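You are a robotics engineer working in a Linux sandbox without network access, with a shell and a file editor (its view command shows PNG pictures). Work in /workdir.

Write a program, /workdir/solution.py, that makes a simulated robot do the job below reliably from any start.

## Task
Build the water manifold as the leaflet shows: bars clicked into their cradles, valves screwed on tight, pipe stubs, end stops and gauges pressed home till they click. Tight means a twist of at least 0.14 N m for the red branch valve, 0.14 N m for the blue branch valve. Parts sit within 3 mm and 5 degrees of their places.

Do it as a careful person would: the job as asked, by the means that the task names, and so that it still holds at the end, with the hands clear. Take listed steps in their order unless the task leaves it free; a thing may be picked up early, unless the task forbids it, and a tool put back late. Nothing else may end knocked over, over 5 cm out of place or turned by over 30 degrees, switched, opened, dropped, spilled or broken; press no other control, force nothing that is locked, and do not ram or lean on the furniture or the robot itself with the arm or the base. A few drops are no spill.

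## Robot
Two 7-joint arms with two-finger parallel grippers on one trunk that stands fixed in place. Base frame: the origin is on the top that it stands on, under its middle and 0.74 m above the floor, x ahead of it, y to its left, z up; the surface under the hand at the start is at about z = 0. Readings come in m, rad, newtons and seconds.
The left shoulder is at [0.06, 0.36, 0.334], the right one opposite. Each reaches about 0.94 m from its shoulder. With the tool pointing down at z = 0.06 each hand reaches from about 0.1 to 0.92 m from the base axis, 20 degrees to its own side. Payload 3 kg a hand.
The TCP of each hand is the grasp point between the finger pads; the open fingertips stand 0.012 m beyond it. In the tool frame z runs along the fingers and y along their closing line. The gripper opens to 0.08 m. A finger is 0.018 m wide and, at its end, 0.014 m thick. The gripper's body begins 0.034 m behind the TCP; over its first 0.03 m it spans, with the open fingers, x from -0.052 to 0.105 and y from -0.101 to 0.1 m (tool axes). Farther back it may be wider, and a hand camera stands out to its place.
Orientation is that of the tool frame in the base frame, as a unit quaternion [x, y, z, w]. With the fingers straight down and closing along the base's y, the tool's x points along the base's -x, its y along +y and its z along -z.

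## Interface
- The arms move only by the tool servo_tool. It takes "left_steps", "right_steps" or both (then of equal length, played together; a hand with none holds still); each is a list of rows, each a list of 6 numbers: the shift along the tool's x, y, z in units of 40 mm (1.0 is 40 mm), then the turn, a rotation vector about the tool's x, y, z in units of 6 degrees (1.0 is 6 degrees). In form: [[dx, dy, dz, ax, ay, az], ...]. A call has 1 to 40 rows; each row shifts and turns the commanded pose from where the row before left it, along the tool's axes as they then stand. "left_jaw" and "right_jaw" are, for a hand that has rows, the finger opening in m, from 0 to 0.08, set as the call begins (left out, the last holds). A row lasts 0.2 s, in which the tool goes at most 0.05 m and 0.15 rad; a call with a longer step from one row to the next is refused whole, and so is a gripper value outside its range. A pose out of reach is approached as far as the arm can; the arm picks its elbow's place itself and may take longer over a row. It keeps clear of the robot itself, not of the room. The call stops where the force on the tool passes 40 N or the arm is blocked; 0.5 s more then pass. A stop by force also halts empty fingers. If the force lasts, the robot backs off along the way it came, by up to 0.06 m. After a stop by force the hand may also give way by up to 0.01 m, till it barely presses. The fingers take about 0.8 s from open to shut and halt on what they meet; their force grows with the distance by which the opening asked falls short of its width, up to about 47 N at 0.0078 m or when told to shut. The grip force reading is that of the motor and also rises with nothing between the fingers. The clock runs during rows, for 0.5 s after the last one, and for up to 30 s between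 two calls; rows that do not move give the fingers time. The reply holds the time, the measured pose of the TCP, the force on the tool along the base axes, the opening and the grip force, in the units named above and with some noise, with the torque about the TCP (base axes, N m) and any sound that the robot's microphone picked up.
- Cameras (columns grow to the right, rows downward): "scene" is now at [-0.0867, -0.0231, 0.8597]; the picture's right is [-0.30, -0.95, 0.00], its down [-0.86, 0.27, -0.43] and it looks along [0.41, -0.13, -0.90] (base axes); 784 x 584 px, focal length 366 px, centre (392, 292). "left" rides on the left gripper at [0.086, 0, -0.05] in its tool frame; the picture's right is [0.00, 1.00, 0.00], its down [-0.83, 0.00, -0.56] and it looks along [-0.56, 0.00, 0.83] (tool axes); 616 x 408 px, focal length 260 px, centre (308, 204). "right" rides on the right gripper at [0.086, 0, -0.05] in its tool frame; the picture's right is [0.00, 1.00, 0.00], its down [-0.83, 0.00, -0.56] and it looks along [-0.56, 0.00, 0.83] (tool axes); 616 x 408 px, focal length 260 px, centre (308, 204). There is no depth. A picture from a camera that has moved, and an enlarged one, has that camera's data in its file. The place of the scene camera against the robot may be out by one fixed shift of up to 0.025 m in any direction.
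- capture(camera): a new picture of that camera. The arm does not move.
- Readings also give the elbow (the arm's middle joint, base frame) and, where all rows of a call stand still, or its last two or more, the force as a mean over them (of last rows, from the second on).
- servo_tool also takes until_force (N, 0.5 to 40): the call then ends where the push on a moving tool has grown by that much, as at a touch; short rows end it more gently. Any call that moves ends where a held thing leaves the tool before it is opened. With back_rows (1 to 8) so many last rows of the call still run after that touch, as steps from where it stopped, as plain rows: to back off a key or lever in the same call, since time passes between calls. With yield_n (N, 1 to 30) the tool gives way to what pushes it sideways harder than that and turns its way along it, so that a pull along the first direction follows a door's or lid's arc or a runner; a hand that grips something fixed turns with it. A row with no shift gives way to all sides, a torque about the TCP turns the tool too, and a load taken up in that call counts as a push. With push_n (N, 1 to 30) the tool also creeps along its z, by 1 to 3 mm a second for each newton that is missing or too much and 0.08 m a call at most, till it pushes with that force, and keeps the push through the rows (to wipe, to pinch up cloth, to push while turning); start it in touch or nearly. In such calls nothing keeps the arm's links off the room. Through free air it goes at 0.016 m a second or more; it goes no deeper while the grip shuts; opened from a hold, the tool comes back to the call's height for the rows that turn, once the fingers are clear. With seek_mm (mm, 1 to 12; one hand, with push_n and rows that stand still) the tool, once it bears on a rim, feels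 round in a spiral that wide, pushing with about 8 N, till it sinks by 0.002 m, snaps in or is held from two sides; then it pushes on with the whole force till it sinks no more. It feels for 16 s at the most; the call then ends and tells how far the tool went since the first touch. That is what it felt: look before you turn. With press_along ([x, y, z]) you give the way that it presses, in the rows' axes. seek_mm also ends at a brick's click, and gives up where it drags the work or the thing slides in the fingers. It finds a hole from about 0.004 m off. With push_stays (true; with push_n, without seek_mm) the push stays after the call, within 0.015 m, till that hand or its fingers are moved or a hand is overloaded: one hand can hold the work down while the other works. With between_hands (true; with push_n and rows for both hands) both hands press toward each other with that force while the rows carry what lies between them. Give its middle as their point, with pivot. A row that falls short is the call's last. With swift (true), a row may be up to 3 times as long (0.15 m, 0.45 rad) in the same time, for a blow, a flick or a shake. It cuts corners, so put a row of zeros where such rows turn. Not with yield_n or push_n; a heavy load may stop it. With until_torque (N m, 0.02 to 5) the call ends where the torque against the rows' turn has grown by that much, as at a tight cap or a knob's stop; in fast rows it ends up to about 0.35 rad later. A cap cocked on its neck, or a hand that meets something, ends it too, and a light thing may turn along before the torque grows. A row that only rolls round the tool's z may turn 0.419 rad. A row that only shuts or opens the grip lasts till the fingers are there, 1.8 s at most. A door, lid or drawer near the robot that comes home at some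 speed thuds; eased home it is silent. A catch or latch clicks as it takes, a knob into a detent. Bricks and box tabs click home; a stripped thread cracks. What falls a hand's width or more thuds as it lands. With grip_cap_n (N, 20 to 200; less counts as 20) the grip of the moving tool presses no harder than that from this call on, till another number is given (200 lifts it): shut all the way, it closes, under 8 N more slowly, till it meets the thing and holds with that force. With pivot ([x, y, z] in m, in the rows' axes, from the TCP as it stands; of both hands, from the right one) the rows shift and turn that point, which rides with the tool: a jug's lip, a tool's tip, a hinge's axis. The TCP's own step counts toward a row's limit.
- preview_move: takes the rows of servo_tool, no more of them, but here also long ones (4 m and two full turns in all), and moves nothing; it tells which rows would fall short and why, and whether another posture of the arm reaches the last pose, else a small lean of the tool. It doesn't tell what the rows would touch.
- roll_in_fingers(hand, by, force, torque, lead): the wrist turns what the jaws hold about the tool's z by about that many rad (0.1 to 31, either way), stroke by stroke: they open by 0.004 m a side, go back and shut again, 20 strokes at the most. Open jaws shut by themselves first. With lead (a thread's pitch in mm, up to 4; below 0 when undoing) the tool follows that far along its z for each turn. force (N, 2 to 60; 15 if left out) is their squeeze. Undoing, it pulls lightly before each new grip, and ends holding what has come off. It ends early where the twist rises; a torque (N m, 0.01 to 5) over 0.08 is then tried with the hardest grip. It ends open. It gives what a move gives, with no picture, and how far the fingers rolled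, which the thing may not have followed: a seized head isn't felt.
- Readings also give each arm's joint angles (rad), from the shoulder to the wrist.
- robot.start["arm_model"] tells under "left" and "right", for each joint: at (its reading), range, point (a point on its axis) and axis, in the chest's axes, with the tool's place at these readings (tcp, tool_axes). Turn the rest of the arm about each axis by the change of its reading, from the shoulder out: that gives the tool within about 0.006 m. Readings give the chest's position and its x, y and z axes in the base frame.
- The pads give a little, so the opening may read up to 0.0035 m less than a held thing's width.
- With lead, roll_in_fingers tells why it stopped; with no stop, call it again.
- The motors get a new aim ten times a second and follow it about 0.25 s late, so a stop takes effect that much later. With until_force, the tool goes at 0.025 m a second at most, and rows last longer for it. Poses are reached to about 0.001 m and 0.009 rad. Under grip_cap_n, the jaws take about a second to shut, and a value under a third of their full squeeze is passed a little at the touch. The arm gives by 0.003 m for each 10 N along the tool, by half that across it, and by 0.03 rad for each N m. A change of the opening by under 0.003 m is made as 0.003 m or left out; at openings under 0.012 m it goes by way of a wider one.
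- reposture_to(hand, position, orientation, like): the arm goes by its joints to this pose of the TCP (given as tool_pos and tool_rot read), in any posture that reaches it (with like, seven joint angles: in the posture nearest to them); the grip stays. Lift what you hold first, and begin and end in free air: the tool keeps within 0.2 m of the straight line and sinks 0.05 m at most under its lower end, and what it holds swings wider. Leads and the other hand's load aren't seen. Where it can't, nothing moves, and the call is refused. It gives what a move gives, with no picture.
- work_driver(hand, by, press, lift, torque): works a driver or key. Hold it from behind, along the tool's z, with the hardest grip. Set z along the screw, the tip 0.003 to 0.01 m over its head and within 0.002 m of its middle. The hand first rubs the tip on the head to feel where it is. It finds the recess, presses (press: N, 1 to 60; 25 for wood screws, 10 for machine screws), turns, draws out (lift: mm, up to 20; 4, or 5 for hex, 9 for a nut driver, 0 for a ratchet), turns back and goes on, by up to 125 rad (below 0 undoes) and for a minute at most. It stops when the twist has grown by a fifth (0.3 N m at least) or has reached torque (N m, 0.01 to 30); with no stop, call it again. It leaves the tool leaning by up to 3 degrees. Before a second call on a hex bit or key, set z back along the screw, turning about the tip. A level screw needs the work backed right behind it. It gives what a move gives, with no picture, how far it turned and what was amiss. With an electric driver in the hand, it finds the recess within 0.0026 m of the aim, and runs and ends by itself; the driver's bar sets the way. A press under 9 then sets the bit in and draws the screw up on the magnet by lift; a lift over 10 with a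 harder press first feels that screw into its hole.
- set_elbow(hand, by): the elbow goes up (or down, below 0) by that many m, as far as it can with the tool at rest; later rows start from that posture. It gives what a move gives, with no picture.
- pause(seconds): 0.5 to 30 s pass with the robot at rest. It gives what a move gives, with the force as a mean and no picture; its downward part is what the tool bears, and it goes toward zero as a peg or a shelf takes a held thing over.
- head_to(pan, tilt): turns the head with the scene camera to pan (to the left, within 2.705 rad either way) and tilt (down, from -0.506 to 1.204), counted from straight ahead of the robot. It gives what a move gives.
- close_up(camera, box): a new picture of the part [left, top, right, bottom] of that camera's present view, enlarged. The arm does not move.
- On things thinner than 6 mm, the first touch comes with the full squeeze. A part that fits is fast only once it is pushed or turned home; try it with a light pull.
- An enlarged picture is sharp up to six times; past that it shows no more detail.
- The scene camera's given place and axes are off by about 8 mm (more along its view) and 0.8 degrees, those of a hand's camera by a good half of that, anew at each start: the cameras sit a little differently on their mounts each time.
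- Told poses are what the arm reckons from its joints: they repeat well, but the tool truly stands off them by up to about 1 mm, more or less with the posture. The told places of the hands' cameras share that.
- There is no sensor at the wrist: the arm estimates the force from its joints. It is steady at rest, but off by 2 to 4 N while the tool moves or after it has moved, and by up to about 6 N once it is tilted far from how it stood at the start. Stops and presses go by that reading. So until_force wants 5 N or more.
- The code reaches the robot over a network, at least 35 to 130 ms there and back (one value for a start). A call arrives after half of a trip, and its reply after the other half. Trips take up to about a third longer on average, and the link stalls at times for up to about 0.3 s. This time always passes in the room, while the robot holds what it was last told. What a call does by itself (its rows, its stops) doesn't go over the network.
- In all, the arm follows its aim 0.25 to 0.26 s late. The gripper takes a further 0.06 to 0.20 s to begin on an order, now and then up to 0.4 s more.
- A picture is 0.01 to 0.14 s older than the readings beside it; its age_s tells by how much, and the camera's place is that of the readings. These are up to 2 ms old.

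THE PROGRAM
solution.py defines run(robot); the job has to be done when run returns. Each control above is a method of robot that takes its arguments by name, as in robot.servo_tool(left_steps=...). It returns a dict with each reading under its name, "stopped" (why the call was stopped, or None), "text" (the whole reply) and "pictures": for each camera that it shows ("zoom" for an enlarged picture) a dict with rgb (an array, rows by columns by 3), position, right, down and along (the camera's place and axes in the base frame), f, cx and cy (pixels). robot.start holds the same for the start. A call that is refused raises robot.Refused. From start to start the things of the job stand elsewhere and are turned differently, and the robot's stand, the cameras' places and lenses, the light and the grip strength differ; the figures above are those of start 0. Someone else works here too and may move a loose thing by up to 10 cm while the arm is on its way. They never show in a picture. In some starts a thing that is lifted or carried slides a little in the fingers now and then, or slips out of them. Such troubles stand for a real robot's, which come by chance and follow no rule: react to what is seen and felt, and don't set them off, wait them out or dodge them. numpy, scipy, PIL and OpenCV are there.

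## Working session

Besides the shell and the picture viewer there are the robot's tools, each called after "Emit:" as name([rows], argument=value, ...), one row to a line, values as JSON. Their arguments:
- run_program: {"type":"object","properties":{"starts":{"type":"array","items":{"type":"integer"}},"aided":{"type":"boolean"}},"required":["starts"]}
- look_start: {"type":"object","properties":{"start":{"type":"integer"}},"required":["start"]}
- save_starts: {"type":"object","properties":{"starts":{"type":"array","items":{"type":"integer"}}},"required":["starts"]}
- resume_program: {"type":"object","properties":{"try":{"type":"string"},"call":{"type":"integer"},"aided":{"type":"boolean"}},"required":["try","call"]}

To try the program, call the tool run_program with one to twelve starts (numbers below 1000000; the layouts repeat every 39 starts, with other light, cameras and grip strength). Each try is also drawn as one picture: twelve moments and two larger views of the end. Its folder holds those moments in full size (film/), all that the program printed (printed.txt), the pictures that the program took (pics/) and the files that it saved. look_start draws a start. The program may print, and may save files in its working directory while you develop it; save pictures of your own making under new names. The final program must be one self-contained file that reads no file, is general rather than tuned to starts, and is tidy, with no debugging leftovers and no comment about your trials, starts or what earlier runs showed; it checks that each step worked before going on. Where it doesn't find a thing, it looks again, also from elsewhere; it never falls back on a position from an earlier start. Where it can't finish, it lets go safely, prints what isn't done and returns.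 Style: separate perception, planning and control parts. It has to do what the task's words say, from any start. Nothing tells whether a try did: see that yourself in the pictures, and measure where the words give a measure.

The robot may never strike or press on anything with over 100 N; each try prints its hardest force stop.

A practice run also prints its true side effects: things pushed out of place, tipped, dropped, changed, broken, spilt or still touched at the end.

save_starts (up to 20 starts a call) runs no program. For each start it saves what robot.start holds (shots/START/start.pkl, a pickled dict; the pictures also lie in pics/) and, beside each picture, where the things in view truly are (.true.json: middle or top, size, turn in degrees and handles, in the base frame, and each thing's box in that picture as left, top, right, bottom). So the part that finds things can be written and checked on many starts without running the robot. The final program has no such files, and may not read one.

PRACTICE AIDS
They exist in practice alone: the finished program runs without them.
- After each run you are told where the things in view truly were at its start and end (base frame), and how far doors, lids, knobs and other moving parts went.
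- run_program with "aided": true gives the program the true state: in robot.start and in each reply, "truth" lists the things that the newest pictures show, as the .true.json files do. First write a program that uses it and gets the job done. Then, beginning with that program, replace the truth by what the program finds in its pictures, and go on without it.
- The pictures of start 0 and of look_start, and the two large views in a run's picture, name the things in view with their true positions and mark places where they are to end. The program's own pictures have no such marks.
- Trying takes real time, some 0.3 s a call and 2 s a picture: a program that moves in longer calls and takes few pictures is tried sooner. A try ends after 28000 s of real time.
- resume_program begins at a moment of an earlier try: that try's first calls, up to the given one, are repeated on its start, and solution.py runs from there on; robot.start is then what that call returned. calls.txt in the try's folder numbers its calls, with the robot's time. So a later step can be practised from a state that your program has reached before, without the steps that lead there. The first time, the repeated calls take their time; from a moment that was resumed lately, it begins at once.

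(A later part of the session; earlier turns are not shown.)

```bash
cd /workdir; cat src/62_pilot.py src/70_skills.py
```

```text
# ======================================================================================
# Control: getting about and looking round
# ======================================================================================

class Pilot:
    """Takes the hands to places along free ways, one at a time, and looks from there."""

    def __init__(self, body):
        self.body = body
        self.scene = Scene([arm.foot for arm in body.arms.values()])
        self.cameras = {h: Camera(body.reading["pictures"][h], body.tool(h)) for h in HANDS}

    def room(self, hand, other_posture=None):
        arms = self.body.arms
        posture = self.body.posture(other(hand)) if other_posture is None else other_posture
        return Room(arms[hand], self.scene.things + self.scene.unseen, arms[other(hand)].balls(posture), self.scene.bench)

    def move(self, hand, posture, tool=None, load=None):
        load = load or Load(self.body.width(hand))
        route = Router(self.room(hand), load, self.body.posture(hand), posture).route()
        if route is None:
            raise Setback(f"the {hand} arm has no free way")
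        self.body.travel(hand, route, tool)

    def park(self, hand):
        if np.abs(self.body.posture(hand) - PARKED).max() > 0.2:
            self.move(hand, PARKED)

    def go(self, station, load=None):
        self.park(other(station.hand))
        self.move(station.hand, station.posture, station.hover, load)

    def shot(self, hand, picture):
        own = self.body.balls(hand)[:len(ARM_BALLS)]
        return Shot(picture, self.body.width(hand), np.concatenate([own, self.body.balls(other(hand))]))

    def reach(self, hand, tools):
        """Takes a hand to the handiest of some tool poses, if it can get to one."""
        load = Load(self.body.width(hand))
        station = cheapest(stations(self.room(hand, PARKED), tools, load, 0.0, self.body.posture(hand)))
        if station is None:
            return False
        try:
            self.go(station)
        except Setback:
            return False
        self.body.rest()
        return True

    def shoot_over(self, hand, places, height=0.45):
        """Pictures straight down from above those of the places that the hand gets to."""
        return [self.shot(hand, self.body.fine_picture(hand)) for x, y in places
                if self.reach(hand, self.cameras[hand].overhead((x, y, height), ALL_ROUND))]

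    def find_board(self):
        """Looks down on the middle of the bench till the board is seen."""
        for hand, x, y in (("left", 0.33, 0.0), ("left", 0.3, 0.2), ("right", 0.3, -0.2), ("right", 0.4, 0.0)):
            camera = self.cameras[hand]
            for shot in self.shoot_over(hand, [(x, y)], 0.5):
                camera.cast = colour_cast([shot.picture])
                found = discover([camera.view(shot)], [("board", WOOD)], self.scene.fixed, ((0.05, -0.6), (0.6, 0.6)))
                if found:
                    return found[0]
        raise Setback("the board is nowhere to be seen")

    def sweep(self, hand, offset=(0, 0)):
        """Pictures of one hand's half of the bench."""
        side, y = self.body.arms[hand].side, self.scene.board.middle[1]
        places = [(0.2, y + side * 0.12), (0.42, y + side * 0.12), (0.52, y + side * 0.42), (0.27, y + side * 0.45)]
        return self.shoot_over(hand, np.add(places + [(0.08, side * 0.62)] * int(side * y > -0.15), offset))

    def circle(self, hand):
        """Pictures of the board from all sides."""
        above = self.scene.board.middle + 0.15 * EZ
        return [self.shot(hand, self.body.picture(hand)) for yaw in ALL_ROUND[3::6]
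                if self.reach(hand, frame(pointing_down(yaw + np.array([0, -20, 20]) * DEG), above))]

    def survey(self):
        """Finds the board, learns how the cameras sit, and finds all that is on the bench."""
        scene, wide = self.scene, []
        scene.set_board(self.find_board())
        for hand, camera in self.cameras.items():
            far, near = self.sweep(hand), self.circle(hand)
            if far + near:
                camera.cast = colour_cast([shot.picture for shot in far + near])
                views = [camera.view(shot) for shot in far + near]
                camera.mount = calibrate(views, scene.board, [])
                wide += views[:len(far)]
        leaflet = find_leaflet(wide, scene.board)
        scene.fixed += [leaflet] if leaflet else []
        scene.update(wide)
        scene.unseen = [] if leaflet else scene.unseen[1:]

    def look(self, hand, close=False):
        """What a hand's camera shows now; `close` adds an enlarged view of what is before the fingers."""
        self.body.rest()
        pictures = [self.body.picture(hand)]
        if close:
            h, w = pictures[0]["rgb"].shape[:2]
            pictures.append(self.body.picture(hand, (0.25 * w, 0.35 * h, 0.75 * w, 0.85 * h)))
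        return [self.cameras[hand].view(self.shot(hand, picture)) for picture in pictures]

    def views_over(self, place):
        """Views down on a place from one side after the other, by whichever hand gets there."""
        hands = sorted(HANDS, key=lambda h: abs(np.linalg.norm(self.body.arms[h].foot - place) - 0.4))
        offsets = ((0, 0), (0.04, 0.11), (0.04, -0.11), (0.13, 0), (-0.1, 0), (0.2, 0))
        for hand, offset in itertools.product(hands, offsets):
            self.body.set_jaws(hand, 0.08)
            yield from map(self.cameras[hand].view, self.shoot_over(hand, [place[:2] + offset], 0.38))

    def look_over(self, place):
        """Looks down on the things round a place, and from more sides if a part is missing."""
        source, views = self.views_over(place), []
        for count in (1, 2):
            views += itertools.islice(source, count)
            self.scene.update(views, place, 0.22)
            if not self.scene.missing():
                return
        self.scene.add_strays(views, place, 0.25)

    def look_everywhere(self, offset):
        """Looks the whole bench over for what is missing."""
        for hand in HANDS:
            self.body.set_jaws(hand, 0.08)
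        views = [camera.view(shot) for hand, camera in self.cameras.items() for shot in self.sweep(hand, offset)]
        self.scene.update(views)
        self.scene.add_strays(views)


# ======================================================================================
# Control: handling the parts
# ======================================================================================

THREAD_TURNS, THREAD_PITCH = 3, 1.5 * MM
TWIST = 0.28  # N m, twice what counts as tight
GIVE = np.array([0.12, 0.12, 0.3]) * MM  # how far the arm yields for each newton


class Fitter:
    """Takes parts, sets them down, puts them on, presses them home and screws them tight."""

    def __init__(self, pilot, planner):
        self.pilot, self.planner = pilot, planner
        self.body, self.scene = pilot.body, pilot.scene
        self.move = self.hold = None  # the move whose part is in a hand, and how it sits there

    # --- Taking and leaving -----------------------------------------------------------

    def approach(self, move):
        """Goes over a part and looks; gives the tool pose to take it in, or None if things have changed."""
        hand, thing, planned = move.hand, move.thing, move.thing.pose
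        self.body.set_jaws(hand, move.grasp.opening)
        self.pilot.go(move.pick)
        views = self.pilot.look(hand)
        self.scene.update(views, thing.middle, 0.1)
        if thing in self.scene.loose and not self.scene.confirm(thing, views):
            self.scene.loose.remove(thing)
        tool = thing.pose @ inverse(planned) @ move.grasp.tool
        distance, angle = gap(tool, move.grasp.tool)
        if thing in self.scene.loose and distance < 8 * MM and angle < 10 * DEG and np.isfinite(
                crowding(self.pilot.room(hand), tool[None], Load(move.grasp.opening), PICK_LIFT, 1 * MM)[0]):
            return tool
        return None

    def lower(self, hand, tool, force=9):
        """Brings the tool gently to a pose; gives how far above it a touch stopped it."""
        stopped = self.body.glide(hand, tool, until_force=force)
        if stopped and self.body.tool(hand)[2, 3] - tool[2, 3] > 2 * MM:
            before = self.body.force(hand)[2]
            self.body.stay(hand, 2)
            if max(before, self.body.force(hand)[2]) < 3:
                stopped = self.body.glide(hand, tool, until_force=force)
        return max(self.body.tool(hand)[2, 3] - tool[2, 3], 0.0) if stopped else 0.0

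    def lift(self, hand, height):
        return self.body.glide(hand, raised(self.body.tool(hand), height), step=0.012)

    def take(self, move, tool):
        body, hand = self.body, move.hand
        body.glide(hand, raised(tool, PICK_LIFT), still=1)
        if self.lower(hand, raised(tool, 1 * MM)) > 2 * MM:
            raise Setback(f"something is in the way to the {move.thing}")
        body.settle(hand, tool)
        body.stay(hand, jaw=0.0)
        if abs(body.width(hand) + 1 * MM - move.grasp.width) > 4.5 * MM:
            body.stay(hand, jaw=move.grasp.opening)
            raise Setback(f"the fingers missed the {move.thing}")
        self.scene.loose.remove(move.thing)
        self.move, self.hold = move, move.grasp.hold
        if move.way != "slide":
            self.lift(hand, PICK_LIFT)
        self.check_grip()
        if move.way != "slide" and move.thing.kind == "bar":
            self.study_hold()

    def check_grip(self):
        if self.body.width(self.move.hand) < self.move.grasp.width - 9 * MM:
            raise Setback(f"the {self.move.thing} slipped out of the fingers")

    def held(self):
        return Thing(self.move.thing.kind, self.move.thing.colour, self.body.tool(self.move.hand) @ self.hold)

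    def bring(self, station):
        self.pilot.go(station, Load(self.body.width(station.hand), self.move.thing, self.hold))
        self.check_grip()

    def study_hold(self):
        """Sees how the part sits in the fingers; gives the views."""
        hand = self.move.hand
        views = self.pilot.look(hand, close=True)
        self.check_grip()
        part = self.held()
        if fit_in_hand(part, self.body.tool(hand), self.body.width(hand), views, self.scene.things) > 0.2:
            self.hold = inverse(self.body.tool(hand)) @ part.pose
        return views

    def release(self, lift):
        """Opens the fingers and raises the hand; gives the pose that the part was left in."""
        move, pose = self.move, self.held().pose
        self.body.stay(move.hand, jaw=move.grasp.opening)
        self.move = None
        self.lift(move.hand, lift)
        return pose

    def set_down(self, station, target):
        """Leaves the held part in a pose on the bench."""
        move, hand = self.move, self.move.hand
        self.bring(station)
        self.scene.update(self.study_hold(), target[:3, 3], 0.1, [self.held()])
        floor = carry(target, move.thing.shape.corners)[:, 2].min()
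        for tool in [*between(station.tool, target @ inverse(self.hold), 3)[::-1], station.tool]:
            tool = raised(tool, floor - 0.5 * MM - carry(tool @ self.hold, move.thing.shape.corners)[:, 2].min())
            fall = 1 * MM - carry(tool, Load(move.grasp.opening).shape.corners)[:, 2].min()
            if fall <= 0:
                break
        tool = raised(tool, max(fall, 0))
        self.body.glide(hand, raised(tool, station.lift), still=1)
        zero = self.body.force(hand)
        if self.lower(hand, tool) > 10 * MM and not (move.thing.racked and self.seek(hand, tool) < 10 * MM):
            raise Setback(f"something is where the {move.thing} was to go")
        self.bear(hand, zero, 1)
        self.leave(station.lift)

    def leave(self, lift):
        """Lets go of a part on the bench, and looks how it came to rest."""
        thing, hand = self.move.thing, self.move.hand
        thing.pose = self.release(lift)
        thing.pose = at_rest(thing.kind, thing.pose, BOARD_TOP * self.scene.on_board(thing))
        self.scene.loose.append(thing)
        if not self.scene.confirm(thing, self.pilot.look(hand)):
            self.scene.loose.remove(thing)
            self.pilot.look_over(thing.middle)

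    def slide(self, move):
        stopped = self.body.glide(move.hand, raised(move.target @ inverse(self.hold), 0.5 * MM), step=0.008, turn=0.05,
                                  until_force=20)
        self.leave(move.drop.lift)
        if stopped:
            raise Setback(f"the {move.thing} would not slide")

    # --- Putting on -------------------------------------------------------------------

    def aim(self, place):
        """Looks at the held part and at what it goes on; gives the tool pose that has the part home."""
        views, nominal = self.study_hold(), place.base.part if place.base else self.scene.board
        base = Thing(nominal.kind, nominal.colour, nominal.pose)
        turn = 0.0 if base.kind in ROUND else 0.1 if base.kind == "valve" else 0.004
        others = without(self.scene.things, nominal) + [self.held()]
        if fit(base, views, others, frame(p=base.middle), (1.5 * MM, 1.5 * MM, 0, 0, 0, turn)) < 0.15:
            raise Setback(f"the {nominal} is not where it was put")
        moved = base.pose @ inverse(nominal.pose) if base.kind != "valve" else frame(p=base.pose[:3, 3] - nominal.pose[:3, 3])
        return moved @ self.move.target @ inverse(self.hold)

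    def seek(self, hand, home):
        """Feels round for the hole; gives how far above home the tool then is."""
        tool = self.body.tool(hand)
        self.body.stay(hand, 3, push_n=10, seek_mm=5, press_along=(-tool[2, :3]).tolist())
        return self.body.tool(hand)[2, 3] - home[2, 3]

    def put_on(self, place):
        """Brings the held part down into its place; gives the force reading that means no touch."""
        body, hand, kind = self.body, self.move.hand, place.part.kind
        depth, rests = DEPTHS[kind], THREAD_TURNS * THREAD_PITCH if kind == "valve" else 1 * MM
        sunk = 4 * MM if kind == "bar" else (depth + rests) / 2
        self.bring(self.move.drop)
        for _ in range(3):
            for height in (18 * MM, 5 * MM):
                home = self.aim(place)
                if gap(home, self.move.drop.tool)[1] > 20 * DEG:
                    raise Setback(f"the {place.part} has turned in the fingers")
                body.glide(hand, raised(home, depth + height), step=0.008, still=2, until_force=12)
            body.settle(hand, raised(home, depth + 5 * MM))
            body.stay(hand, 2)
            zero = body.force(hand)
            body.heard("snap")
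            if self.lower(hand, raised(home, rests - 3 * MM)) + rests - 3 * MM < sunk or self.seek(hand, home) < sunk:
                self.check_grip()
                return zero
            self.lift(hand, depth + 0.015 - body.tool(hand)[2, 3] + home[2, 3])
        raise Setback(f"the {place.part} does not go in")

    def bear(self, hand, zero, wanted):
        """Makes the hand press down with a force, giving way sideways, unless a click comes first."""
        for _ in range(5):
            excess = self.body.force(hand) - zero - wanted * EZ
            if abs(excess[2]) < 2 and np.linalg.norm(excess[:2]) < 5:
                break
            if self.body.nudge(hand, GIVE * excess) or (wanted > 5 and "snap" in self.body.sounds):
                break

    def press(self, hand, zero, most):
        """Presses down harder and harder till it clicks, and tells whether it did."""
        for wanted in np.linspace(12, most, 6):
            if "snap" not in self.body.sounds:
                self.bear(hand, zero, wanted - max(zero[2], 0))
        return self.body.heard("snap")

    def mount(self, place):
        """Puts the held part on; one that clicks is then done."""
        hand, lift = self.move.hand, self.move.drop.lift
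        zero = self.put_on(place)
        if place.part.kind == "valve":
            self.bear(hand, zero, 6)
        else:
            place.done = self.press(hand, zero, 34)
        self.bear(hand, zero, 1)
        self.scene.mounted.append(place.part)
        self.release(lift)

    # --- Making fast ------------------------------------------------------------------

    def go_over(self, point, opening):
        """Takes the handiest hand over a point on the manifold, fingers down; gives its station."""
        found = self.planner.over(point, self.scene.things, opening)
        options = found["left"] + found["right"]
        for option in options:
            option.cost += 0.3 * option.posture[6] ** 2
        station = cheapest(options)
        if station is None:
            raise Setback("no hand gets over the manifold")
        self.planner.shunned.append(station)
        self.body.set_jaws(station.hand, opening)
        self.pilot.go(station)
        self.planner.shunned.pop()
        return station

    def press_home(self, part):
        """Presses on a mounted part with the shut fingers, and tells whether it clicked."""
        top = carry(part.pose, part.shape.corners[:, 2].max() * EZ) + 12 * MM * EZ
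        station = self.go_over(top + 4 * MM * EZ, 0.0)
        hand = station.hand
        self.body.stay(hand, 2)
        zero = self.body.force(hand)
        self.body.heard("snap")
        short = self.lower(hand, raised(station.tool, -8 * MM))
        clicked = 0 < short < 12 * MM and self.press(hand, zero, 37)
        if 0 < short < 12 * MM and not clicked:
            self.body.nudge(hand, -3 * MM * EZ)
            clicked = self.body.heard("snap")
        self.lift(hand, 0.06)
        return clicked

    def study_valve(self, hand, valve):
        """A valve on its stud, as a hand above it sees it."""
        views, rated = self.pilot.look(hand, close=True), []
        others = without(self.scene.things, valve)
        for yaw, turns in itertools.product(ALL_ROUND[::3], (0, THREAD_TURNS)):
            seen = Thing(valve.kind, valve.colour, valve.pose @ shift(z=turns * THREAD_PITCH) @ spin(EZ, yaw))
            fit(seen, views[1:], others, seen.pose, (0.7 * MM, 0.7 * MM, 2 * MM, 0, 0, 0.3))
            rated.append((agreement(seen, views[1:], others)[0], seen))
        return max(rated, key=lambda r: r[0])

    def tighten(self, hand, tool):
        """Turns the valve in the hardest grip, step by step; tells whether the twist, read at rest, has risen."""
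        body, tight = self.body, False
        body.glide(hand, tool @ spin(EZ, -60 * DEG), tool @ spin(EZ, -50 * DEG), turn=0.14, still=2)
        body.stay(hand, jaw=0.0)
        body.stay(hand, 2)
        zero = body.moment(hand)[2]
        for _ in range(16):
            stopped = body.servo(hand, [[0, 0, 0, 0, 0, 1.0]] + [[0.0] * 6] * 2)["stopped"]
            tight = body.moment(hand)[2] - zero > TWIST
            if tight or stopped:
                break
        body.stay(hand, jaw=0.04)
        return tight

    def screw(self, place):
        """Turns a valve down its thread and tight."""
        body, valve = self.body, place.part
        grip = carry(valve.pose, (VALVE_TOP + THREAD_TURNS * THREAD_PITCH) * EZ)
        station = self.go_over(grip, 0.04)
        hand = station.hand
        score, seen = self.study_valve(hand, valve)
        if score < 0.4:
            raise Setback(f"the {valve} is not on its stud")
        tool = frame(station.tool[:3, :3], (*seen.pose[:2, 3], grip[2]))
        if self.lower(hand, tool) > 2 * MM:
            raise Setback(f"something is in the way to the {valve}")
        body.settle(hand, tool)
        to_go, tight = 2 * np.pi * THREAD_TURNS, False
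        for _ in range(8):
            to_go -= body.call("roll_in_fingers", hand=hand, by=to_go if to_go > 1 else 2.5, force=60, torque=TWIST,
                               lead=THREAD_PITCH / MM)["fingers rolled"]
            body.set_jaws(hand, 0.04)
            tight = to_go < 1 and self.tighten(hand, frame(tool[:3, :3], (*tool[:2, 3], body.tool(hand)[2, 3])))
            if tight or to_go < -2 * np.pi:
                break
        self.lift(hand, 0.05)
        score, seen = self.study_valve(hand, valve)
        place.done = tight and score > 0.4 and seen.pose[2, 3] - valve.pose[2, 3] < 3.5 * MM
```

```bash
cd /workdir; cat src/80_job.py; cat dev/trace.py dev/lim.py dev/p1.py dev/t_upd.py dev/common.py
```

```text
# ======================================================================================
# The job
# ======================================================================================

class Job:
    """Works through the leaflet, and deals with what goes wrong on the way."""

    def __init__(self, robot):
        self.body = Body(robot)
        self.pilot = Pilot(self.body)
        self.scene = self.pilot.scene
        self.planner = Planner(self.body.arms, self.scene, self.body.posture)
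        self.fitter = Fitter(self.pilot, self.planner)
        self.places = []

    def carry_out(self, move, place=None):
        """Makes a move, unless the look before it shows that it has to be planned anew."""
        fitter = self.fitter
        try:
            tool = fitter.approach(move)
            if tool is None:
                if move.thing not in self.scene.loose and self.scene.missing():
                    self.pilot.look_over(move.thing.middle)
                return
            fitter.take(move, tool)
            if move.way == "mount":
                fitter.mount(place)
            elif move.way == "slide":
                fitter.slide(move)
            else:
                fitter.set_down(move.drop, move.target)
        except Setback as setback:
            self.planner.shunned.append(move.drop if fitter.move else move.pick)
            self.recover(move.hand, setback)

    def recover(self, hand, setback):
        """Puts back what a hand still holds, gets it clear, and looks how things stand."""
        fitter, where = self.fitter, self.body.tool(hand)[:3, 3]
        if where[2] < 0.25:
            fitter.lift(hand, 0.04)
        if fitter.move and self.body.width(hand) > 5 * MM:
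            where = fitter.move.thing.middle
            try:
                fitter.set_down(fitter.move.pick, fitter.move.thing.pose)
            except Setback:
                self.let_go()
        fitter.move = None
        self.pilot.look_over(where)

    def let_go(self):
        """Lowers a held part onto whatever is under it, and opens the fingers."""
        fitter = self.fitter
        if fitter.move:
            hand = fitter.move.hand
            tool = self.body.tool(hand)
            if self.body.width(hand) > 5 * MM:
                fitter.lower(hand, raised(tool, -fitter.held().points[:, 2].min()))
            fitter.release(0.08)

    def fetch(self, place):
        """Gets a part to its place."""
        offsets = iter([(0, 0), (0.06, 0.06), (-0.04, -0.06)])
        for _ in range(14):
            if place.part in self.scene.mounted:
                return
            move = self.planner.next_move(place)
            if move:
                self.carry_out(move, place)
            elif (offset := next(offsets, None)) is not None:
                self.pilot.look_everywhere(offset)
            else:
                return

    def fasten(self, place):
        """Makes a mounted part fast."""
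        for _ in range(3):
            if place.done or place.part not in self.scene.mounted:
                return
            try:
                if place.part.kind == "valve":
                    self.fitter.screw(place)
                else:
                    place.done = self.fitter.press_home(place.part)
            except Setback as setback:
                self.recover(min(HANDS, key=lambda h: self.body.tool(h)[2, 3]), setback)

    def work(self):
        self.pilot.survey()
        self.places = leaflet_steps(self.scene.board)
        for thing in list(self.planner.hemmed_in(self.places)):
            move = thing in self.scene.loose and self.planner.plan(thing, None, without(self.scene.things, thing), 1)
            if move:
                self.carry_out(move)
        for place in self.places:
            if place.base is None or place.base.done:
                self.fetch(place)
                self.fasten(place)

    def finish(self):
        """Gets the hands clear, and tells what is left undone."""
        self.let_go()
        for hand in HANDS:
            try:
                self.pilot.park(hand)
            except Setback:
                self.fitter.lift(hand, 0.1)
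        undone = [str(place.part) for place in self.places if not place.done]
        print("Not done: " + ", ".join(undone) if undone or not self.places else "The manifold is built.")


def run(robot):
    job = Job(robot)
    try:
        job.work()
    except (Setback, robot.Refused) as trouble:
        print(f"The work had to stop: {trouble}")
    job.finish()


# ---------------- development tracing ----------------
import time,pickle,traceback,os
_L=open('log.txt','w');_J={}
def _log(*a):
    t=_J['job'].body.reading['t'] if _J else 0
    print('%6.1f #%d'%(t,_J.get('n',0)),*a,file=_L,flush=True)
def _mm(v): return np.round(np.asarray(v)*1000,1).tolist()
def _dg(v): return np.round(np.asarray(v)/DEG,1).tolist()
def _d(A,B):
    D=inverse(A)@B;return _mm(D[:3,3]),_dg(rotvec(D[:3,:3]))
def _wrap(cls,name,before=None,after=None):
    old=getattr(cls,name)
    def new(self,*a,**k):
        c=before(self,*a,**k) if before else None
        r=old(self,*a,**k)
        if after: after(self,c,r,*a,**k)
        return r
    setattr(cls,name,new)
def _wire(v,things,name):
    im=np.ascontiguousarray(v.rgb[...,::-1])
    for t in things:
        P,n,i=outline(v,t,things,count=500)
        for u in v.project(P).round().astype(int): im[u[1],u[0]]=(0,255,0)
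    cv2.imwrite('o%04d_%s.jpg'%(_J['n'],name),im)
class _R:
    def __init__(s,r): s.r=r;s.start=r.start;s.Refused=r.Refused
    def __getattr__(s,n):
        f=getattr(s.r,n)
        def g(**k):
            _J['n']=_J.get('n',0)+1
            try: r=f(**k)
            except s.r.Refused as e: _J['n']-=1;_log('REFUSED',n,str(e)[:40]);raise
            for p in (r.get('pictures') or {}).values(): p['nums']=[_J.get('p',0)];_J['p']=_J.get('p',0)+1
            if n=='roll_in_fingers' or r.get('heard') or r.get('stopped'):
                h=k.get('hand') or ('left' if 'left_steps' in k else 'right')
                st=str(r.get('stopped'));st=st.replace('the force on the tool changed by as much as was asked','touch').split(';')[0][-70:]
                _log('   ',n[:5],st,'heard',r.get('heard'),'pos',_mm(r.get(h+'_tool_pos',0)),'F',r.get(h+'_force'),'w',r.get(h+'_gripper_width'),*(('rolled',r.get('fingers rolled'),r.get('strokes'),'M',r.get(h+'_moment')) if n[0:2]=='ro' else ()))
            return r
        return g
def _scene(j): return [(t.kind,t.colour,t.pose) for t in j.scene.things]
_wrap(Pilot,'survey',None,lambda s,c,r:(_log('survey',len(s.scene.loose),'missing',dict(s.scene.missing()),'board',_mm(s.scene.board.pose[:3,3]),[_d(np.eye(4),c.mount) for c in s.cameras.values()]),pickle.dump(_scene(s),open('scene.pkl','wb'))))
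_wrap(Pilot,'look_over',lambda s,p:_log('LOOK_OVER',_mm(p)))
_wrap(Pilot,'look_everywhere',lambda s,p:_log('LOOK_EVERYWHERE',dict(s.scene.missing())))
_wrap(Planner,'next_move',lambda s,p:time.process_time(),lambda s,c,m,p:(_log('PLAN',p.part,'%.0fs'%(time.process_time()-c),*((m.hand,m.way,m.thing,_mm(m.thing.middle),'w',_mm(m.grasp.width),'lean',_dg([lean_of(m.pick.tool),lean_of(m.drop.tool)]),'to',_mm(m.drop.tool[:3,3]),'cost %.1f'%m.cost) if m else ('NONE',))),pickle.dump(_scene(s),open('scene_last.pkl','wb'))))
_fp=Body.fine_picture
def _fine(s,h): p=_fp(s,h);p['nums']=list(range(p['nums'][0],p['nums'][0]+4));return p
Body.fine_picture=_fine
def _cv(s,c,v,shot): v.spec=(shot.picture.get('nums'),s.mount,s.cast,[carry(v.told@inverse(s.on_tool),f.corners) for f in hand_shape(round(shot.opening/MM)).solids[:4]],shot.balls);v.cam=s
_wrap(Camera,'view',None,_cv)
_D=open('dump.pkl','wb')
def _dump(tag,views,things,extra): pickle.dump((tag,_J['n'],[(v.spec[0],v.cam.mount)+v.spec[2:] for v in views],[(t.kind,t.colour,t.pose) for t in things],extra),_D);_D.flush()
def _str(s,c,r,views,*a):
    new=[t for t in s.loose if t not in c[0]];_log('  STRAYS %.0fs'%(time.process_time()-c[1]),[(str(t),_mm(t.middle),t.pose[2,:3].round(2).tolist()) for t in new],'missing',dict(s.missing()))
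    if views: _wire(views[0],s.things,'stray')
_wrap(Scene,'add_strays',lambda s,v,*a:(_dump('stray',v,s.things,a),(list(s.loose),time.process_time()))[1],_str)
def _tg(s,hand,tool): _J['M']=[]
_wrap(Fitter,'tighten',_tg,lambda s,c,r,h,t:(s.body.stay(h,2),_log('  tighten',r,_J['M'],'open',s.body.reading[h+'_moment'][2])))
_wrap(Body,'moment',None,lambda s,c,r,h:_J['M'].append(round(float(r[2]),2)))
_wrap(Scene,'confirm',None,lambda s,c,r,t,v:r or (_log('  UNCONFIRMED',t,_mm(t.middle)),_wire(v[0],s.things,'unconf')))
def _upd(s,c,r,views,*a):
    new=[t for t in s.loose if t not in c];gone=[t for t in c if t not in s.loose]
    if a and views and (new or gone):
        _log('  update new',[(str(t),_mm(t.middle),round(t.axis[2],1)) for t in new],'gone',[(str(t),_mm(t.middle)) for t in gone]);_wire(views[0],s.things,'upd')
_wrap(Scene,'update',lambda s,v,*a:(_dump('update',v,s.things,a[:2]),list(s.loose))[1],_upd)
_wrap(Fitter,'approach',None,lambda s,c,r,m:_log('  approach',None if r is None else _d(m.grasp.tool,r)))
_wrap(Fitter,'take',None,lambda s,c,r,m,t:_log('  took w',s.body.width(m.hand),s.body.reading[m.hand+'_gripper_force']))
_fih=fit_in_hand
def fit_in_hand(thing,tool,w,views,others):
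    p=thing.pose;_dump('hold',views,others,(thing.kind,thing.colour,p,tool,w));r=_fih(thing,tool,w,views,others);D=inverse(tool)@thing.pose@inverse(p)@tool
    _log('  hold %.2f'%r,_mm(D[:3,3]),_dg(rotvec(D[:3,:3])));_J['views']=views;_wire(views[-1],[thing]+others,'hold');return r
def _aim(s,c,r,p):
    _J['home']=r;part=r@s.hold;_log('  aim part-nominal',_mm(part[:3,3]-p.part.pose[:3,3]),'tool',_mm(r[:3,3]))
_wrap(Fitter,'aim',None,_aim)
_wrap(Fitter,'seek',None,lambda s,c,r,h,home:_log('  SEEK left',_mm(r),_mm(s.body.tool(h)[:3,3]-home[:3,3])))
_wrap(Fitter,'press',None,lambda s,c,r,h,z,m:_log('  press',r,'F',(s.body.force(h)-z).round(0).tolist(),'zero',z.round(0).tolist()))
def _rel(s,lift):
    if s.move.way=='mount' and 'home' in _J: _log('  release at home+',_mm(s.body.tool(s.move.hand)[:3,3]-_J['home'][:3,3]),_d(_J['home'],s.body.tool(s.move.hand))[1])
_wrap(Fitter,'release',_rel)
_wrap(Fitter,'press_home',lambda s,p:_log('PRESS_HOME',p))
_wrap(Fitter,'study_valve',None,lambda s,c,r,h,v:_log('  valve %.2f'%r[0],*_d(v.pose,r[1].pose)))
_wrap(Job,'recover',lambda s,h,e:_log('SETBACK',h,e))
def run(robot):
    t0=time.time();job=_J['job']=Job(_R(robot))
    try: job.work()
    except Exception as e: _log('CRASH',traceback.format_exc());print('CRASH',repr(e))
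    job.finish();_log('END',[str(p.part) for p in job.places if not p.done],'real',round(time.time()-t0),'cpu',round(time.process_time()))
_ls=leaflet_steps
def leaflet_steps(b): return [p for p in _ls(b) if p.part.kind=='bar' or (p.part.colour in(BLUE,WHITE,BRASS) and p.part.pose[0,3]>b.pose[0,3] and p.part.pose[1,3]<b.pose[1,3]+.04)]
from ed import *
cut('src/24_fit.py','def agreement(',None,'''def agreement(thing, views, others):
    """How well the pictures bear a thing out (-1..1), and how much of it they show (m2, share).

    Where another thing of the same colour stands behind it, a picture tells nothing.
    """
    others, points = without(others, thing), thing.points[::5]
    score = area = shown = 0.0
    for view in views:
        pixels = view.project(np.r_[points, carry(thing.pose, thing.shape.corners)])
        in_frame = (view.contains(pixels[:len(points)]) & (view.local(points)[:, 2] > 0.01)).mean()
        if in_frame < 0.05:
            continue
        low, high = np.maximum(pixels.min(0), 0), np.minimum(pixels.max(0), view.size - 1)
        step = np.sqrt(np.prod(high - low) / 900)
        grid = np.stack(np.meshgrid(*(np.arange(a, b, step) for a, b in zip(low, high))), -1).reshape(-1, 2)
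        depth, _, _, colour = view.trace(grid, [thing])
        on = TELLING[colour] > 0
        grid, depth, colour = grid[on], depth[on], colour[on]
        other_depth, _, _, other_colour = view.trace(grid, others)
        seen = view.shows(view.eye + view.rays(grid) * depth[:, None]) & (depth < other_depth)
        telling = seen & (colour != other_colour)
        if telling.any():
            weight = (TELLING[colour] * (step * depth / view.f) ** 2)[telling]
            likeness = (view.sample(grid[None, telling])[0] * LIKENESS[colour[telling]]).sum(1).clip(-1, 1)
            score, area, shown = score + weight @ likeness, area + weight.sum(), max(shown, in_frame * seen.mean())
    return score / max(area, 1e-9), area, shown
''')
"""replay local updates of traced runs; report changes of racked stubs"""
from common import *
run=sys.argv[1];tot=0;bad=0
for s in sys.argv[2:]:
    d='runs/%s_start%s'%(run,s);_,sc0=load_scene(d+'/scene.pkl',int(s))
    true=[t for t in sc0.loose if t.racked]
    for tag,n,specs,things,extra in dumps(d):
        if tag!='update' or not extra or not specs: continue
        pickle.dump(things,open('/tmp/sc%s.pkl'%s,'wb'));_,sc=load_scene('/tmp/sc%s.pkl'%s,int(s))
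        sc.mounted=[t for t in sc.loose if sc.on_board(t)];sc.loose=[t for t in sc.loose if t not in sc.mounted]
        if not any(within(t.middle,sc.area(*extra)) for t in true): continue
        have=[Thing(t.kind,t.colour,t.pose) for t in true if not any(m.kind in LENGTHS for m in sc.mounted)]
        if not have: continue
        sc.loose=[t for t in sc.loose if not t.racked]+have;before=list(sc.loose)
        sc.update([view_of(d,p) for p in specs],*extra);tot+=1
        new=[t for t in sc.loose if t not in before];gone=[t for t in before if t not in sc.loose]
        ch=[('+',t) for t in new if not any(str(g)==str(t) and gap(g.pose,t.pose)[0]<.01 for g in gone)]+[('-',t) for t in gone if not any(str(g)==str(t) and gap(g.pose,t.pose)[0]<.01 for g in new)]
        if ch: bad+=1;print(s,n,len(specs),[(a,str(t),(t.middle*1e3).round().tolist()) for a,t in ch],flush=True)
print(tot,bad)
import sys,glob,json,pickle,time,os
sys.path.insert(0,'/workdir/dev')
from mont import mont,lab
for _f in sorted(glob.glob('/workdir/src/*.py')): exec(compile(open(_f).read(),_f,'exec'))
def loadpic(f):
    f=f.rsplit('.',1)[0] if f.endswith(('.png','.json')) else f
    d=json.load(open(f+'.json'))
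    d={k:(np.array(v) if isinstance(v,list) else v) for k,v in d.items()}
    d['rgb']=np.ascontiguousarray(cv2.imread(f+'.png')[...,::-1]);return d
PAL=np.array([[60,90,60],[110,150,190],[0,220,255],[0,0,255],[255,60,0],[255,255,255],[110,110,110],[255,0,255]],float)
def showclass(v): return (np.moveaxis(v.share,0,-1)/255@PAL[:7]).clip(0,255).astype('u1')
def overlay(v,things,im=None,others=None,col=(0,255,0),k=1):
    im=np.ascontiguousarray(v.rgb[...,::-1]) if im is None else im
    if k!=1 and im.shape[1]==v.size[0]: im=cv2.resize(im,None,fx=k,fy=k,interpolation=cv2.INTER_CUBIC)
    for t in things:
        P,n,i=outline(v,t,others or things,count=900)
        for u in (v.project(P)+.5)*k-.5: im[int(round(u[1])),int(round(u[0]))]=col
    return im
def wire(v,things,im=None,col=(255,0,255),k=1):
    im=np.ascontiguousarray(v.rgb[...,::-1]) if im is None else im
    if k!=1 and im.shape[1]==v.size[0]: im=cv2.resize(im,None,fx=k,fy=k,interpolation=cv2.INTER_CUBIC)
    for t in things:
        for s in t.shape.solids:
            c=carry(t.pose,s.corners)
            if v.local(c)[:,2].min()<0.005: continue
            u=cv2.convexHull(((v.project(c)+.5)*k-.5).astype('f4'))
            cv2.polylines(im,[(u*16).astype('i4')],True,col,1,cv2.LINE_AA,4)
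    return im
def load_survey(d):
    D=pickle.load(open(d+'/survey.pkl','rb'))
    shots={h:[[Shot(dict(p,rgb=cv2.imdecode(p['rgb'],1)),o,b) for p,o,b in l] for l in D['shots'][h]] for h in HANDS}
    cams={}
    for h in HANDS:
        c=Camera.__new__(Camera);c.on_tool=D['on_tool'][h];c.mount=np.eye(4);c.cast=0.;cams[h]=c
    return D,shots,cams
def truth_of(s):
    out=[]
    for f in glob.glob('/workdir/shots/%d/pics/*.true.json'%(s%39)):
        for t in json.load(open(f))['things']:
            if not any(u['name']==t['name'] and np.linalg.norm(np.subtract(u['centre'],t['centre']))<0.005 for u in out): out.append(t)
    return out
def kind_of(name):
    w=name.split();return {'bar':'bar','valve':'valve','stub':w[0]+' stub','stop':'end stop','gauge':'gauge','holder':'rack'}.get(w[-1])
def draw(things,k=500):
    im=np.zeros((int(.95*k),int(1.9*k),3),'u1');f=lambda p:np.c_[(0.95-p[:,1])*k,(0.82-p[:,0])*k]
    for t in things:
        for s in t.shape.solids:
            cv2.polylines(im,[(cv2.convexHull(f(carry(t.pose,s.corners)).astype('f4'))*16).astype('i4')],True,PAL[s.colour].tolist(),1,cv2.LINE_AA,4)
    return im
def load_scene(f,s):
    start=pickle.load(open('/workdir/shots/%d/start.pkl'%(s%39),'rb'));arms={h:Arm(start,h) for h in HANDS}
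    sc=Scene([a.foot for a in arms.values()]);sc.unseen=[]
    for t in [Thing(*t) for t in pickle.load(open(f,'rb'))]:
        if t.kind=='board': sc.set_board(t)
        elif t.kind=='leaflet': sc.fixed.append(t)
        elif t.kind not in('mast','arm foot'): sc.loose.append(t)
    return arms,sc
np.set_printoptions(precision=3,suppress=True,linewidth=200)
def picture_of(d,nums):
    fs=sorted(glob.glob(d+'/pics/*.png'),key=lambda f:int(f.split('/')[-1].split('_')[0]))[3:];ps=[loadpic(fs[n]) for n in nums]
    if len(ps)==4: return {**ps[0],'rgb':np.vstack([np.hstack([ps[0]['rgb'],ps[1]['rgb']]),np.hstack([ps[2]['rgb'],ps[3]['rgb']])])}
    return ps[0]
def view_of(d,spec):
    nums,mount,cast,fingers,balls=spec;v=View(picture_of(d,nums),mount,cast);v.mask_robot(fingers,balls);return v
def crop(v,im,p,r=.06,n=300):
    u=v.project(p);h=max(int(r*v.f/v.local(p)[2]),10)
    M=np.array([[n/2/h,0,n/2-u[0]*n/2/h],[0,n/2/h,n/2-u[1]*n/2/h]]);return cv2.warpAffine(im,M,(n,n),flags=cv2.INTER_CUBIC)
def dumps(d):
    out=[];f=open(d+'/dump.pkl','rb')
    while 1:
        try: out.append(pickle.load(f))
        except Exception: return out
```

```bash
cd /workdir; git status 2>&1 | head -2; cp -r src /tmp/src_030; ls runs | tail -20; (timeout 500 python3 dev/t_upd.py 030 0 1 2 3 6 9 > /tmp/u1.txt 2>&1 &  timeout 500 python3 dev/t_upd.py 030 12 13 19 26 > /tmp/u2.txt 2>&1; wait); cat /tmp/u1.txt /tmp/u2.txt; cat dev/t_find.py
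```

```text
bash: line 169: git: command not found
026_start12
026_start14
027_start12
028_start12
029_start12
030_start0
030_start1
030_start12
030_start13
030_start16
030_start19
030_start2
030_start26
030_start3
030_start31
030_start6
030_start9
031_start0
031_start2
031_start3
0 1175 1 [('-', 'red long stub', [403.0, 101.0, 55.0])]
0 1188 2 [('+', 'end stop', [557.0, 338.0, 12.0]), ('+', 'end stop', [486.0, 366.0, 12.0])]
0 1890 1 [('-', 'blue long stub', [421.0, -479.0, 55.0]), ('-', 'blue long stub', [423.0, -419.0, 55.0])]
1 128 1 [('-', 'blue short stub', [339.0, -445.0, 40.0]), ('-', 'blue short stub', [331.0, -505.0, 40.0])]
1 157 1 [('-', 'blue long stub', [324.0, -564.0, 55.0]), ('-', 'blue short stub', [331.0, -505.0, 40.0])]
1 201 1 [('-', 'blue short stub', [339.0, -445.0, 40.0]), ('-', 'blue short stub', [331.0, -505.0, 40.0])]
1 321 1 [('-', 'blue long stub', [324.0, -564.0, 55.0]), ('-', 'blue short stub', [331.0, -505.0, 40.0])]
1 434 1 [('-', 'red long stub', [421.0, 63.0, 55.0])]
1 963 1 [('-', 'red short stub', [423.0, 4.0, 40.0])]
2 284 1 [('-', 'red short stub', [381.0, 176.0, 40.0]), ('-', 'red long stub', [386.0, 116.0, 55.0])]
2 794 1 [('+', 'blue long stub', [389.0, -369.0, 55.0])]
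2 1667 1 [('-', 'red long stub', [379.0, 177.0, 55.0])]
2 1697 1 [('-', 'red long stub', [378.0, 178.0, 55.0])]
2 1709 3 [('+', 'red long stub', [384.0, 118.0, 55.0])]
2 1733 1 [('-', 'red long stub', [374.0, 238.0, 55.0]), ('-', 'red short stub', [379.0, 178.0, 40.0]), ('-', 'red long stub', [379.0, 178.0, 55.0])]
2 1745 3 [('-', 'red short stub', [379.0, 178.0, 40.0]), ('-', 'red long stub', [379.0, 178.0, 55.0])]
2 1801 1 [('-', 'red long stub', [379.0, 177.0, 55.0])]
2 1813 3 [('-', 'red long stub', [379.0, 178.0, 55.0])]
2 1837 1 [('-', 'red short stub', [379.0, 178.0, 40.0])]
2 1849 3 [('-', 'red short stub', [379.0, 178.0, 40.0]), ('-', 'red long stub', [379.0, 178.0, 55.0])]
2 1867 1 [('-', 'red long stub', [378.0, 179.0, 55.0])]
2 1905 1 [('-', 'red long stub', [379.0, 178.0, 55.0])]
2 1941 1 [('-', 'red long stub', [374.0, 238.0, 55.0]), ('-', 'red short stub', [379.0, 178.0, 40.0])]
2 1953 3 [('-', 'red short stub', [379.0, 178.0, 40.0]), ('-', 'red long stub', [379.0, 178.0, 55.0])]
2 2009 1 [('-', 'red short stub', [379.0, 178.0, 40.0]), ('-', 'red long stub', [379.0, 178.0, 55.0])]
2 2045 1 [('-', 'red long stub', [374.0, 238.0, 55.0]), ('-', 'red short stub', [379.0, 178.0, 40.0]), ('-', 'red long stub', [379.0, 178.0, 55.0])]
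2 2057 3 [('-', 'red short stub', [379.0, 178.0, 40.0]), ('-', 'red long stub', [379.0, 178.0, 55.0])]
2 2075 1 [('-', 'red long stub', [378.0, 178.0, 55.0])]
2 2113 1 [('-', 'red short stub', [379.0, 178.0, 40.0]), ('-', 'red long stub', [379.0, 178.0, 55.0])]
2 2132 1 [('-', 'blue short stub', [396.0, -309.0, 40.0]), ('-', 'blue long stub', [396.0, -309.0, 55.0])]
2 2283 1 [('-', 'blue long stub', [397.0, -309.0, 55.0])]
3 137 1 [('+', 'blue bar', [186.0, -763.0, 20.0]), ('-', 'blue short stub', [388.0, -607.0, 40.0]), ('-', 'blue long stub', [388.0, -607.0, 55.0]), ('-', 'blue long stub', [382.0, -666.0, 55.0])]
3 150 3 [('-', 'blue short stub', [388.0, -607.0, 40.0]), ('-', 'blue long stub', [388.0, -607.0, 55.0])]
3 253 1 [('-', 'blue long stub', [394.0, -547.0, 55.0])]
3 270 1 [('+', 'blue valve', [237.0, -506.0, 14.0]), ('-', 'blue valve', [305.0, -550.0, 14.0]), ('-', 'blue short stub', [394.0, -547.0, 40.0]), ('-', 'blue short stub', [388.0, -607.0, 40.0]), ('-', 'blue long stub', [394.0, -547.0, 55.0]), ('-', 'blue long stub', [388.0, -607.0, 55.0])]
3 1401 1 [('-', 'red short stub', [401.0, 97.0, 40.0])]
3 1647 1 [('-', 'blue short stub', [394.0, -547.0, 40.0]), ('-', 'blue short stub', [388.0, -607.0, 40.0]), ('-', 'blue long stub', [394.0, -547.0, 55.0]), ('-', 'blue long stub', [388.0, -607.0, 55.0])]
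3 1654 1 [('-', 'blue long stub', [394.0, -547.0, 55.0]), ('-', 'blue long stub', [388.0, -607.0, 55.0])]
3 1666 3 [('-', 'blue long stub', [393.0, -546.0, 55.0]), ('-', 'blue long stub', [387.0, -606.0, 55.0])]
3 1670 1 [('-', 'blue short stub', [394.0, -547.0, 40.0]), ('-', 'blue short stub', [388.0, -607.0, 40.0]), ('-', 'blue long stub', [394.0, -547.0, 55.0]), ('-', 'blue long stub', [388.0, -607.0, 55.0])]
3 1673 1 [('+', 'blue long stub', [382.0, -666.0, 55.0]), ('-', 'blue short stub', [394.0, -547.0, 40.0]), ('-', 'blue short stub', [388.0, -607.0, 40.0]), ('-', 'blue long stub', [394.0, -547.0, 55.0]), ('-', 'blue long stub', [388.0, -607.0, 55.0])]
6 164 1 [('+', 'blue bar', [291.0, -649.0, 20.0]), ('-', 'blue valve', [304.0, -673.0, 14.0]), ('-', 'blue valve', [341.0, -734.0, 14.0]), ('-', 'end stop', [383.0, -802.0, 12.0]), ('-', 'end stop', [242.0, -563.0, 12.0]), ('-', 'end stop', [219.0, -523.0, 12.0]), ('-', 'end stop', [283.0, -630.0, 12.0])]
6 785 1 [('+', 'blue valve', [370.0, -638.0, 17.0])]
6 1245 1 [('+', 'red valve', [271.0, 291.0, 14.0])]
6 1266 1 [('+', 'red valve', [466.0, 339.0, 14.0])]
6 1310 1 [('+', 'red valve', [524.0, 407.0, 14.0])]
6 1619 1 [('-', 'blue short stub', [406.0, -373.0, 40.0])]
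6 1766 1 [('-', 'blue long stub', [406.0, -372.0, 55.0]), ('-', 'blue long stub', [406.0, -432.0, 55.0])]
9 370 1 [('+', 'blue valve', [229.0, -771.0, 14.0]), ('-', 'end stop', [225.0, -792.0, 12.0])]
9 642 1 [('+', 'red long stub', [395.0, 30.0, 55.0]), ('+', 'blue long stub', [318.0, -631.0, 55.0]), ('+', 'gauge', [480.0, -370.0, 20.0]), ('-', 'blue long stub', [349.0, -515.0, 55.0])]
9 654 3 [('+', 'red long stub', [395.0, 30.0, 55.0]), ('+', 'red long stub', [396.0, 90.0, 55.0]), ('+', 'blue long stub', [318.0, -631.0, 55.0])]
9 1426 1 [('+', 'red valve', [287.0, 98.0, 14.0]), ('-', 'end stop', [291.0, 119.0, 12.0])]
9 1667 1 [('-', 'blue long stub', [333.0, -573.0, 55.0]), ('-', 'blue long stub', [349.0, -516.0, 55.0])]
9 1670 1 [('-', 'blue long stub', [333.0, -573.0, 55.0]), ('-', 'blue long stub', [349.0, -516.0, 55.0])]
88 54
12 215 1 [('+', 'red long stub', [395.0, 221.0, 55.0])]
19 164 1 [('+', 'red long stub', [404.0, 362.0, 55.0]), ('+', 'blue bar', [446.0, 616.0, 20.0])]
19 232 1 [('-', 'end stop', [361.0, 271.0, 12.0])]
19 915 1 [('+', 'blue long stub', [397.0, -189.0, 55.0]), ('+', 'blue long stub', [403.0, -249.0, 55.0])]
26 191 1 [('+', 'red bar', [87.0, 47.0, 20.0])]
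26 218 1 [('+', 'red bar', [87.0, 47.0, 20.0]), ('-', 'red long stub', [254.0, 94.0, 55.0]), ('-', 'red long stub', [280.0, 148.0, 55.0])]
26 261 1 [('+', 'red bar', [87.0, 47.0, 20.0]), ('-', 'red long stub', [255.0, 93.0, 55.0]), ('-', 'red long stub', [280.0, 148.0, 55.0])]
26 288 1 [('+', 'red bar', [87.0, 47.0, 20.0]), ('-', 'red long stub', [255.0, 93.0, 55.0]), ('-', 'red long stub', [280.0, 148.0, 55.0])]
26 316 1 [('+', 'red bar', [87.0, 47.0, 20.0]), ('-', 'red long stub', [255.0, 94.0, 55.0]), ('-', 'red long stub', [280.0, 148.0, 55.0])]
26 359 1 [('+', 'red bar', [87.0, 47.0, 20.0]), ('-', 'red long stub', [255.0, 94.0, 55.0]), ('-', 'red long stub', [280.0, 148.0, 55.0])]
26 387 1 [('+', 'red bar', [87.0, 47.0, 20.0]), ('-', 'red long stub', [255.0, 93.0, 55.0]), ('-', 'red long stub', [280.0, 148.0, 55.0])]
26 415 1 [('+', 'red bar', [87.0, 47.0, 20.0]), ('-', 'red long stub', [255.0, 93.0, 55.0]), ('-', 'red long stub', [280.0, 148.0, 55.0])]
26 443 1 [('+', 'red bar', [87.0, 47.0, 20.0]), ('-', 'red long stub', [255.0, 93.0, 55.0]), ('-', 'red long stub', [280.0, 148.0, 55.0])]
26 486 1 [('+', 'red bar', [87.0, 47.0, 20.0]), ('-', 'red long stub', [255.0, 93.0, 55.0]), ('-', 'red long stub', [280.0, 148.0, 55.0])]
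26 514 1 [('+', 'red bar', [87.0, 47.0, 20.0]), ('-', 'red long stub', [255.0, 93.0, 55.0]), ('-', 'red long stub', [280.0, 148.0, 55.0])]
26 542 1 [('+', 'red bar', [87.0, 47.0, 20.0]), ('-', 'red long stub', [255.0, 94.0, 55.0]), ('-', 'red long stub', [280.0, 148.0, 55.0])]
26 570 1 [('+', 'red bar', [87.0, 47.0, 20.0]), ('-', 'red long stub', [255.0, 93.0, 55.0]), ('-', 'red long stub', [280.0, 148.0, 55.0])]
26 598 1 [('+', 'red bar', [87.0, 47.0, 20.0]), ('-', 'red long stub', [255.0, 94.0, 55.0]), ('-', 'red long stub', [280.0, 148.0, 55.0])]
27 18
from common import *
def build(d):
    D,shots,cams=load_survey(d)
    sc=Scene([(0.06,.36,0),(0.06,-.36,0)]);W=[];N=[]
    for h in HANDS:
        c=cams[h];wide,near=shots[h];c.cast=colour_cast([x.picture for x in wide+near])
        vs=[c.view(x) for x in near+wide];board=Thing('board',WOOD,D['board'].copy())
        c.mount=calibrate(vs,board,sc.fixed);W+=vs[len(near):];N+=vs[:len(near)]
    sc.set_board(board);sc.set_leaflet(find_leaflet(W,board))
    return sc,W,N,D
def check(sc,s):
    for t in truth_of(s):
        kind=kind_of(t['name'])
        d,b=min([(np.linalg.norm(k.middle-t['centre']),k) for k in sc.loose if k.kind==kind]or[(9,None)],key=lambda a:a[0])
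        if d>0.006 or abs(np.degrees(np.arccos(b.axis[2].clip(-1,1)))-t['tilt'])>15: print('   BAD',t['name'],t['centre'],t['tilt'],round(d,3))
if __name__=='__main__':
  ims=[]
  for d in sys.argv[1:]:
    s=int(d.split('start')[1]);t0=time.time();sc,W,N,D=build(d);t1=time.time()
    sc.update(W)
    extra=Counter((t.kind,t.colour) for t in sc.loose)-PARTS-Counter({('rack',WOOD):2})
    print(s,len(sc.loose),'t',round(t1-t0,1),round(time.time()-t1,1),'missing',dict(sc.missing()),'extra',dict(extra),' '.join('%.2f'%agreement(p,W,sc.things)[0] for p in sc.loose))
    check(sc,s);ims.append(lab(draw(sc.things,400),s))
    pickle.dump([(t.kind,t.colour,t.pose) for t in sc.things],open('/workdir/v/scene%d.pkl'%s,'wb'))
  cv2.imwrite('/workdir/v/m%s.png'%s,mont(ims,2))
```

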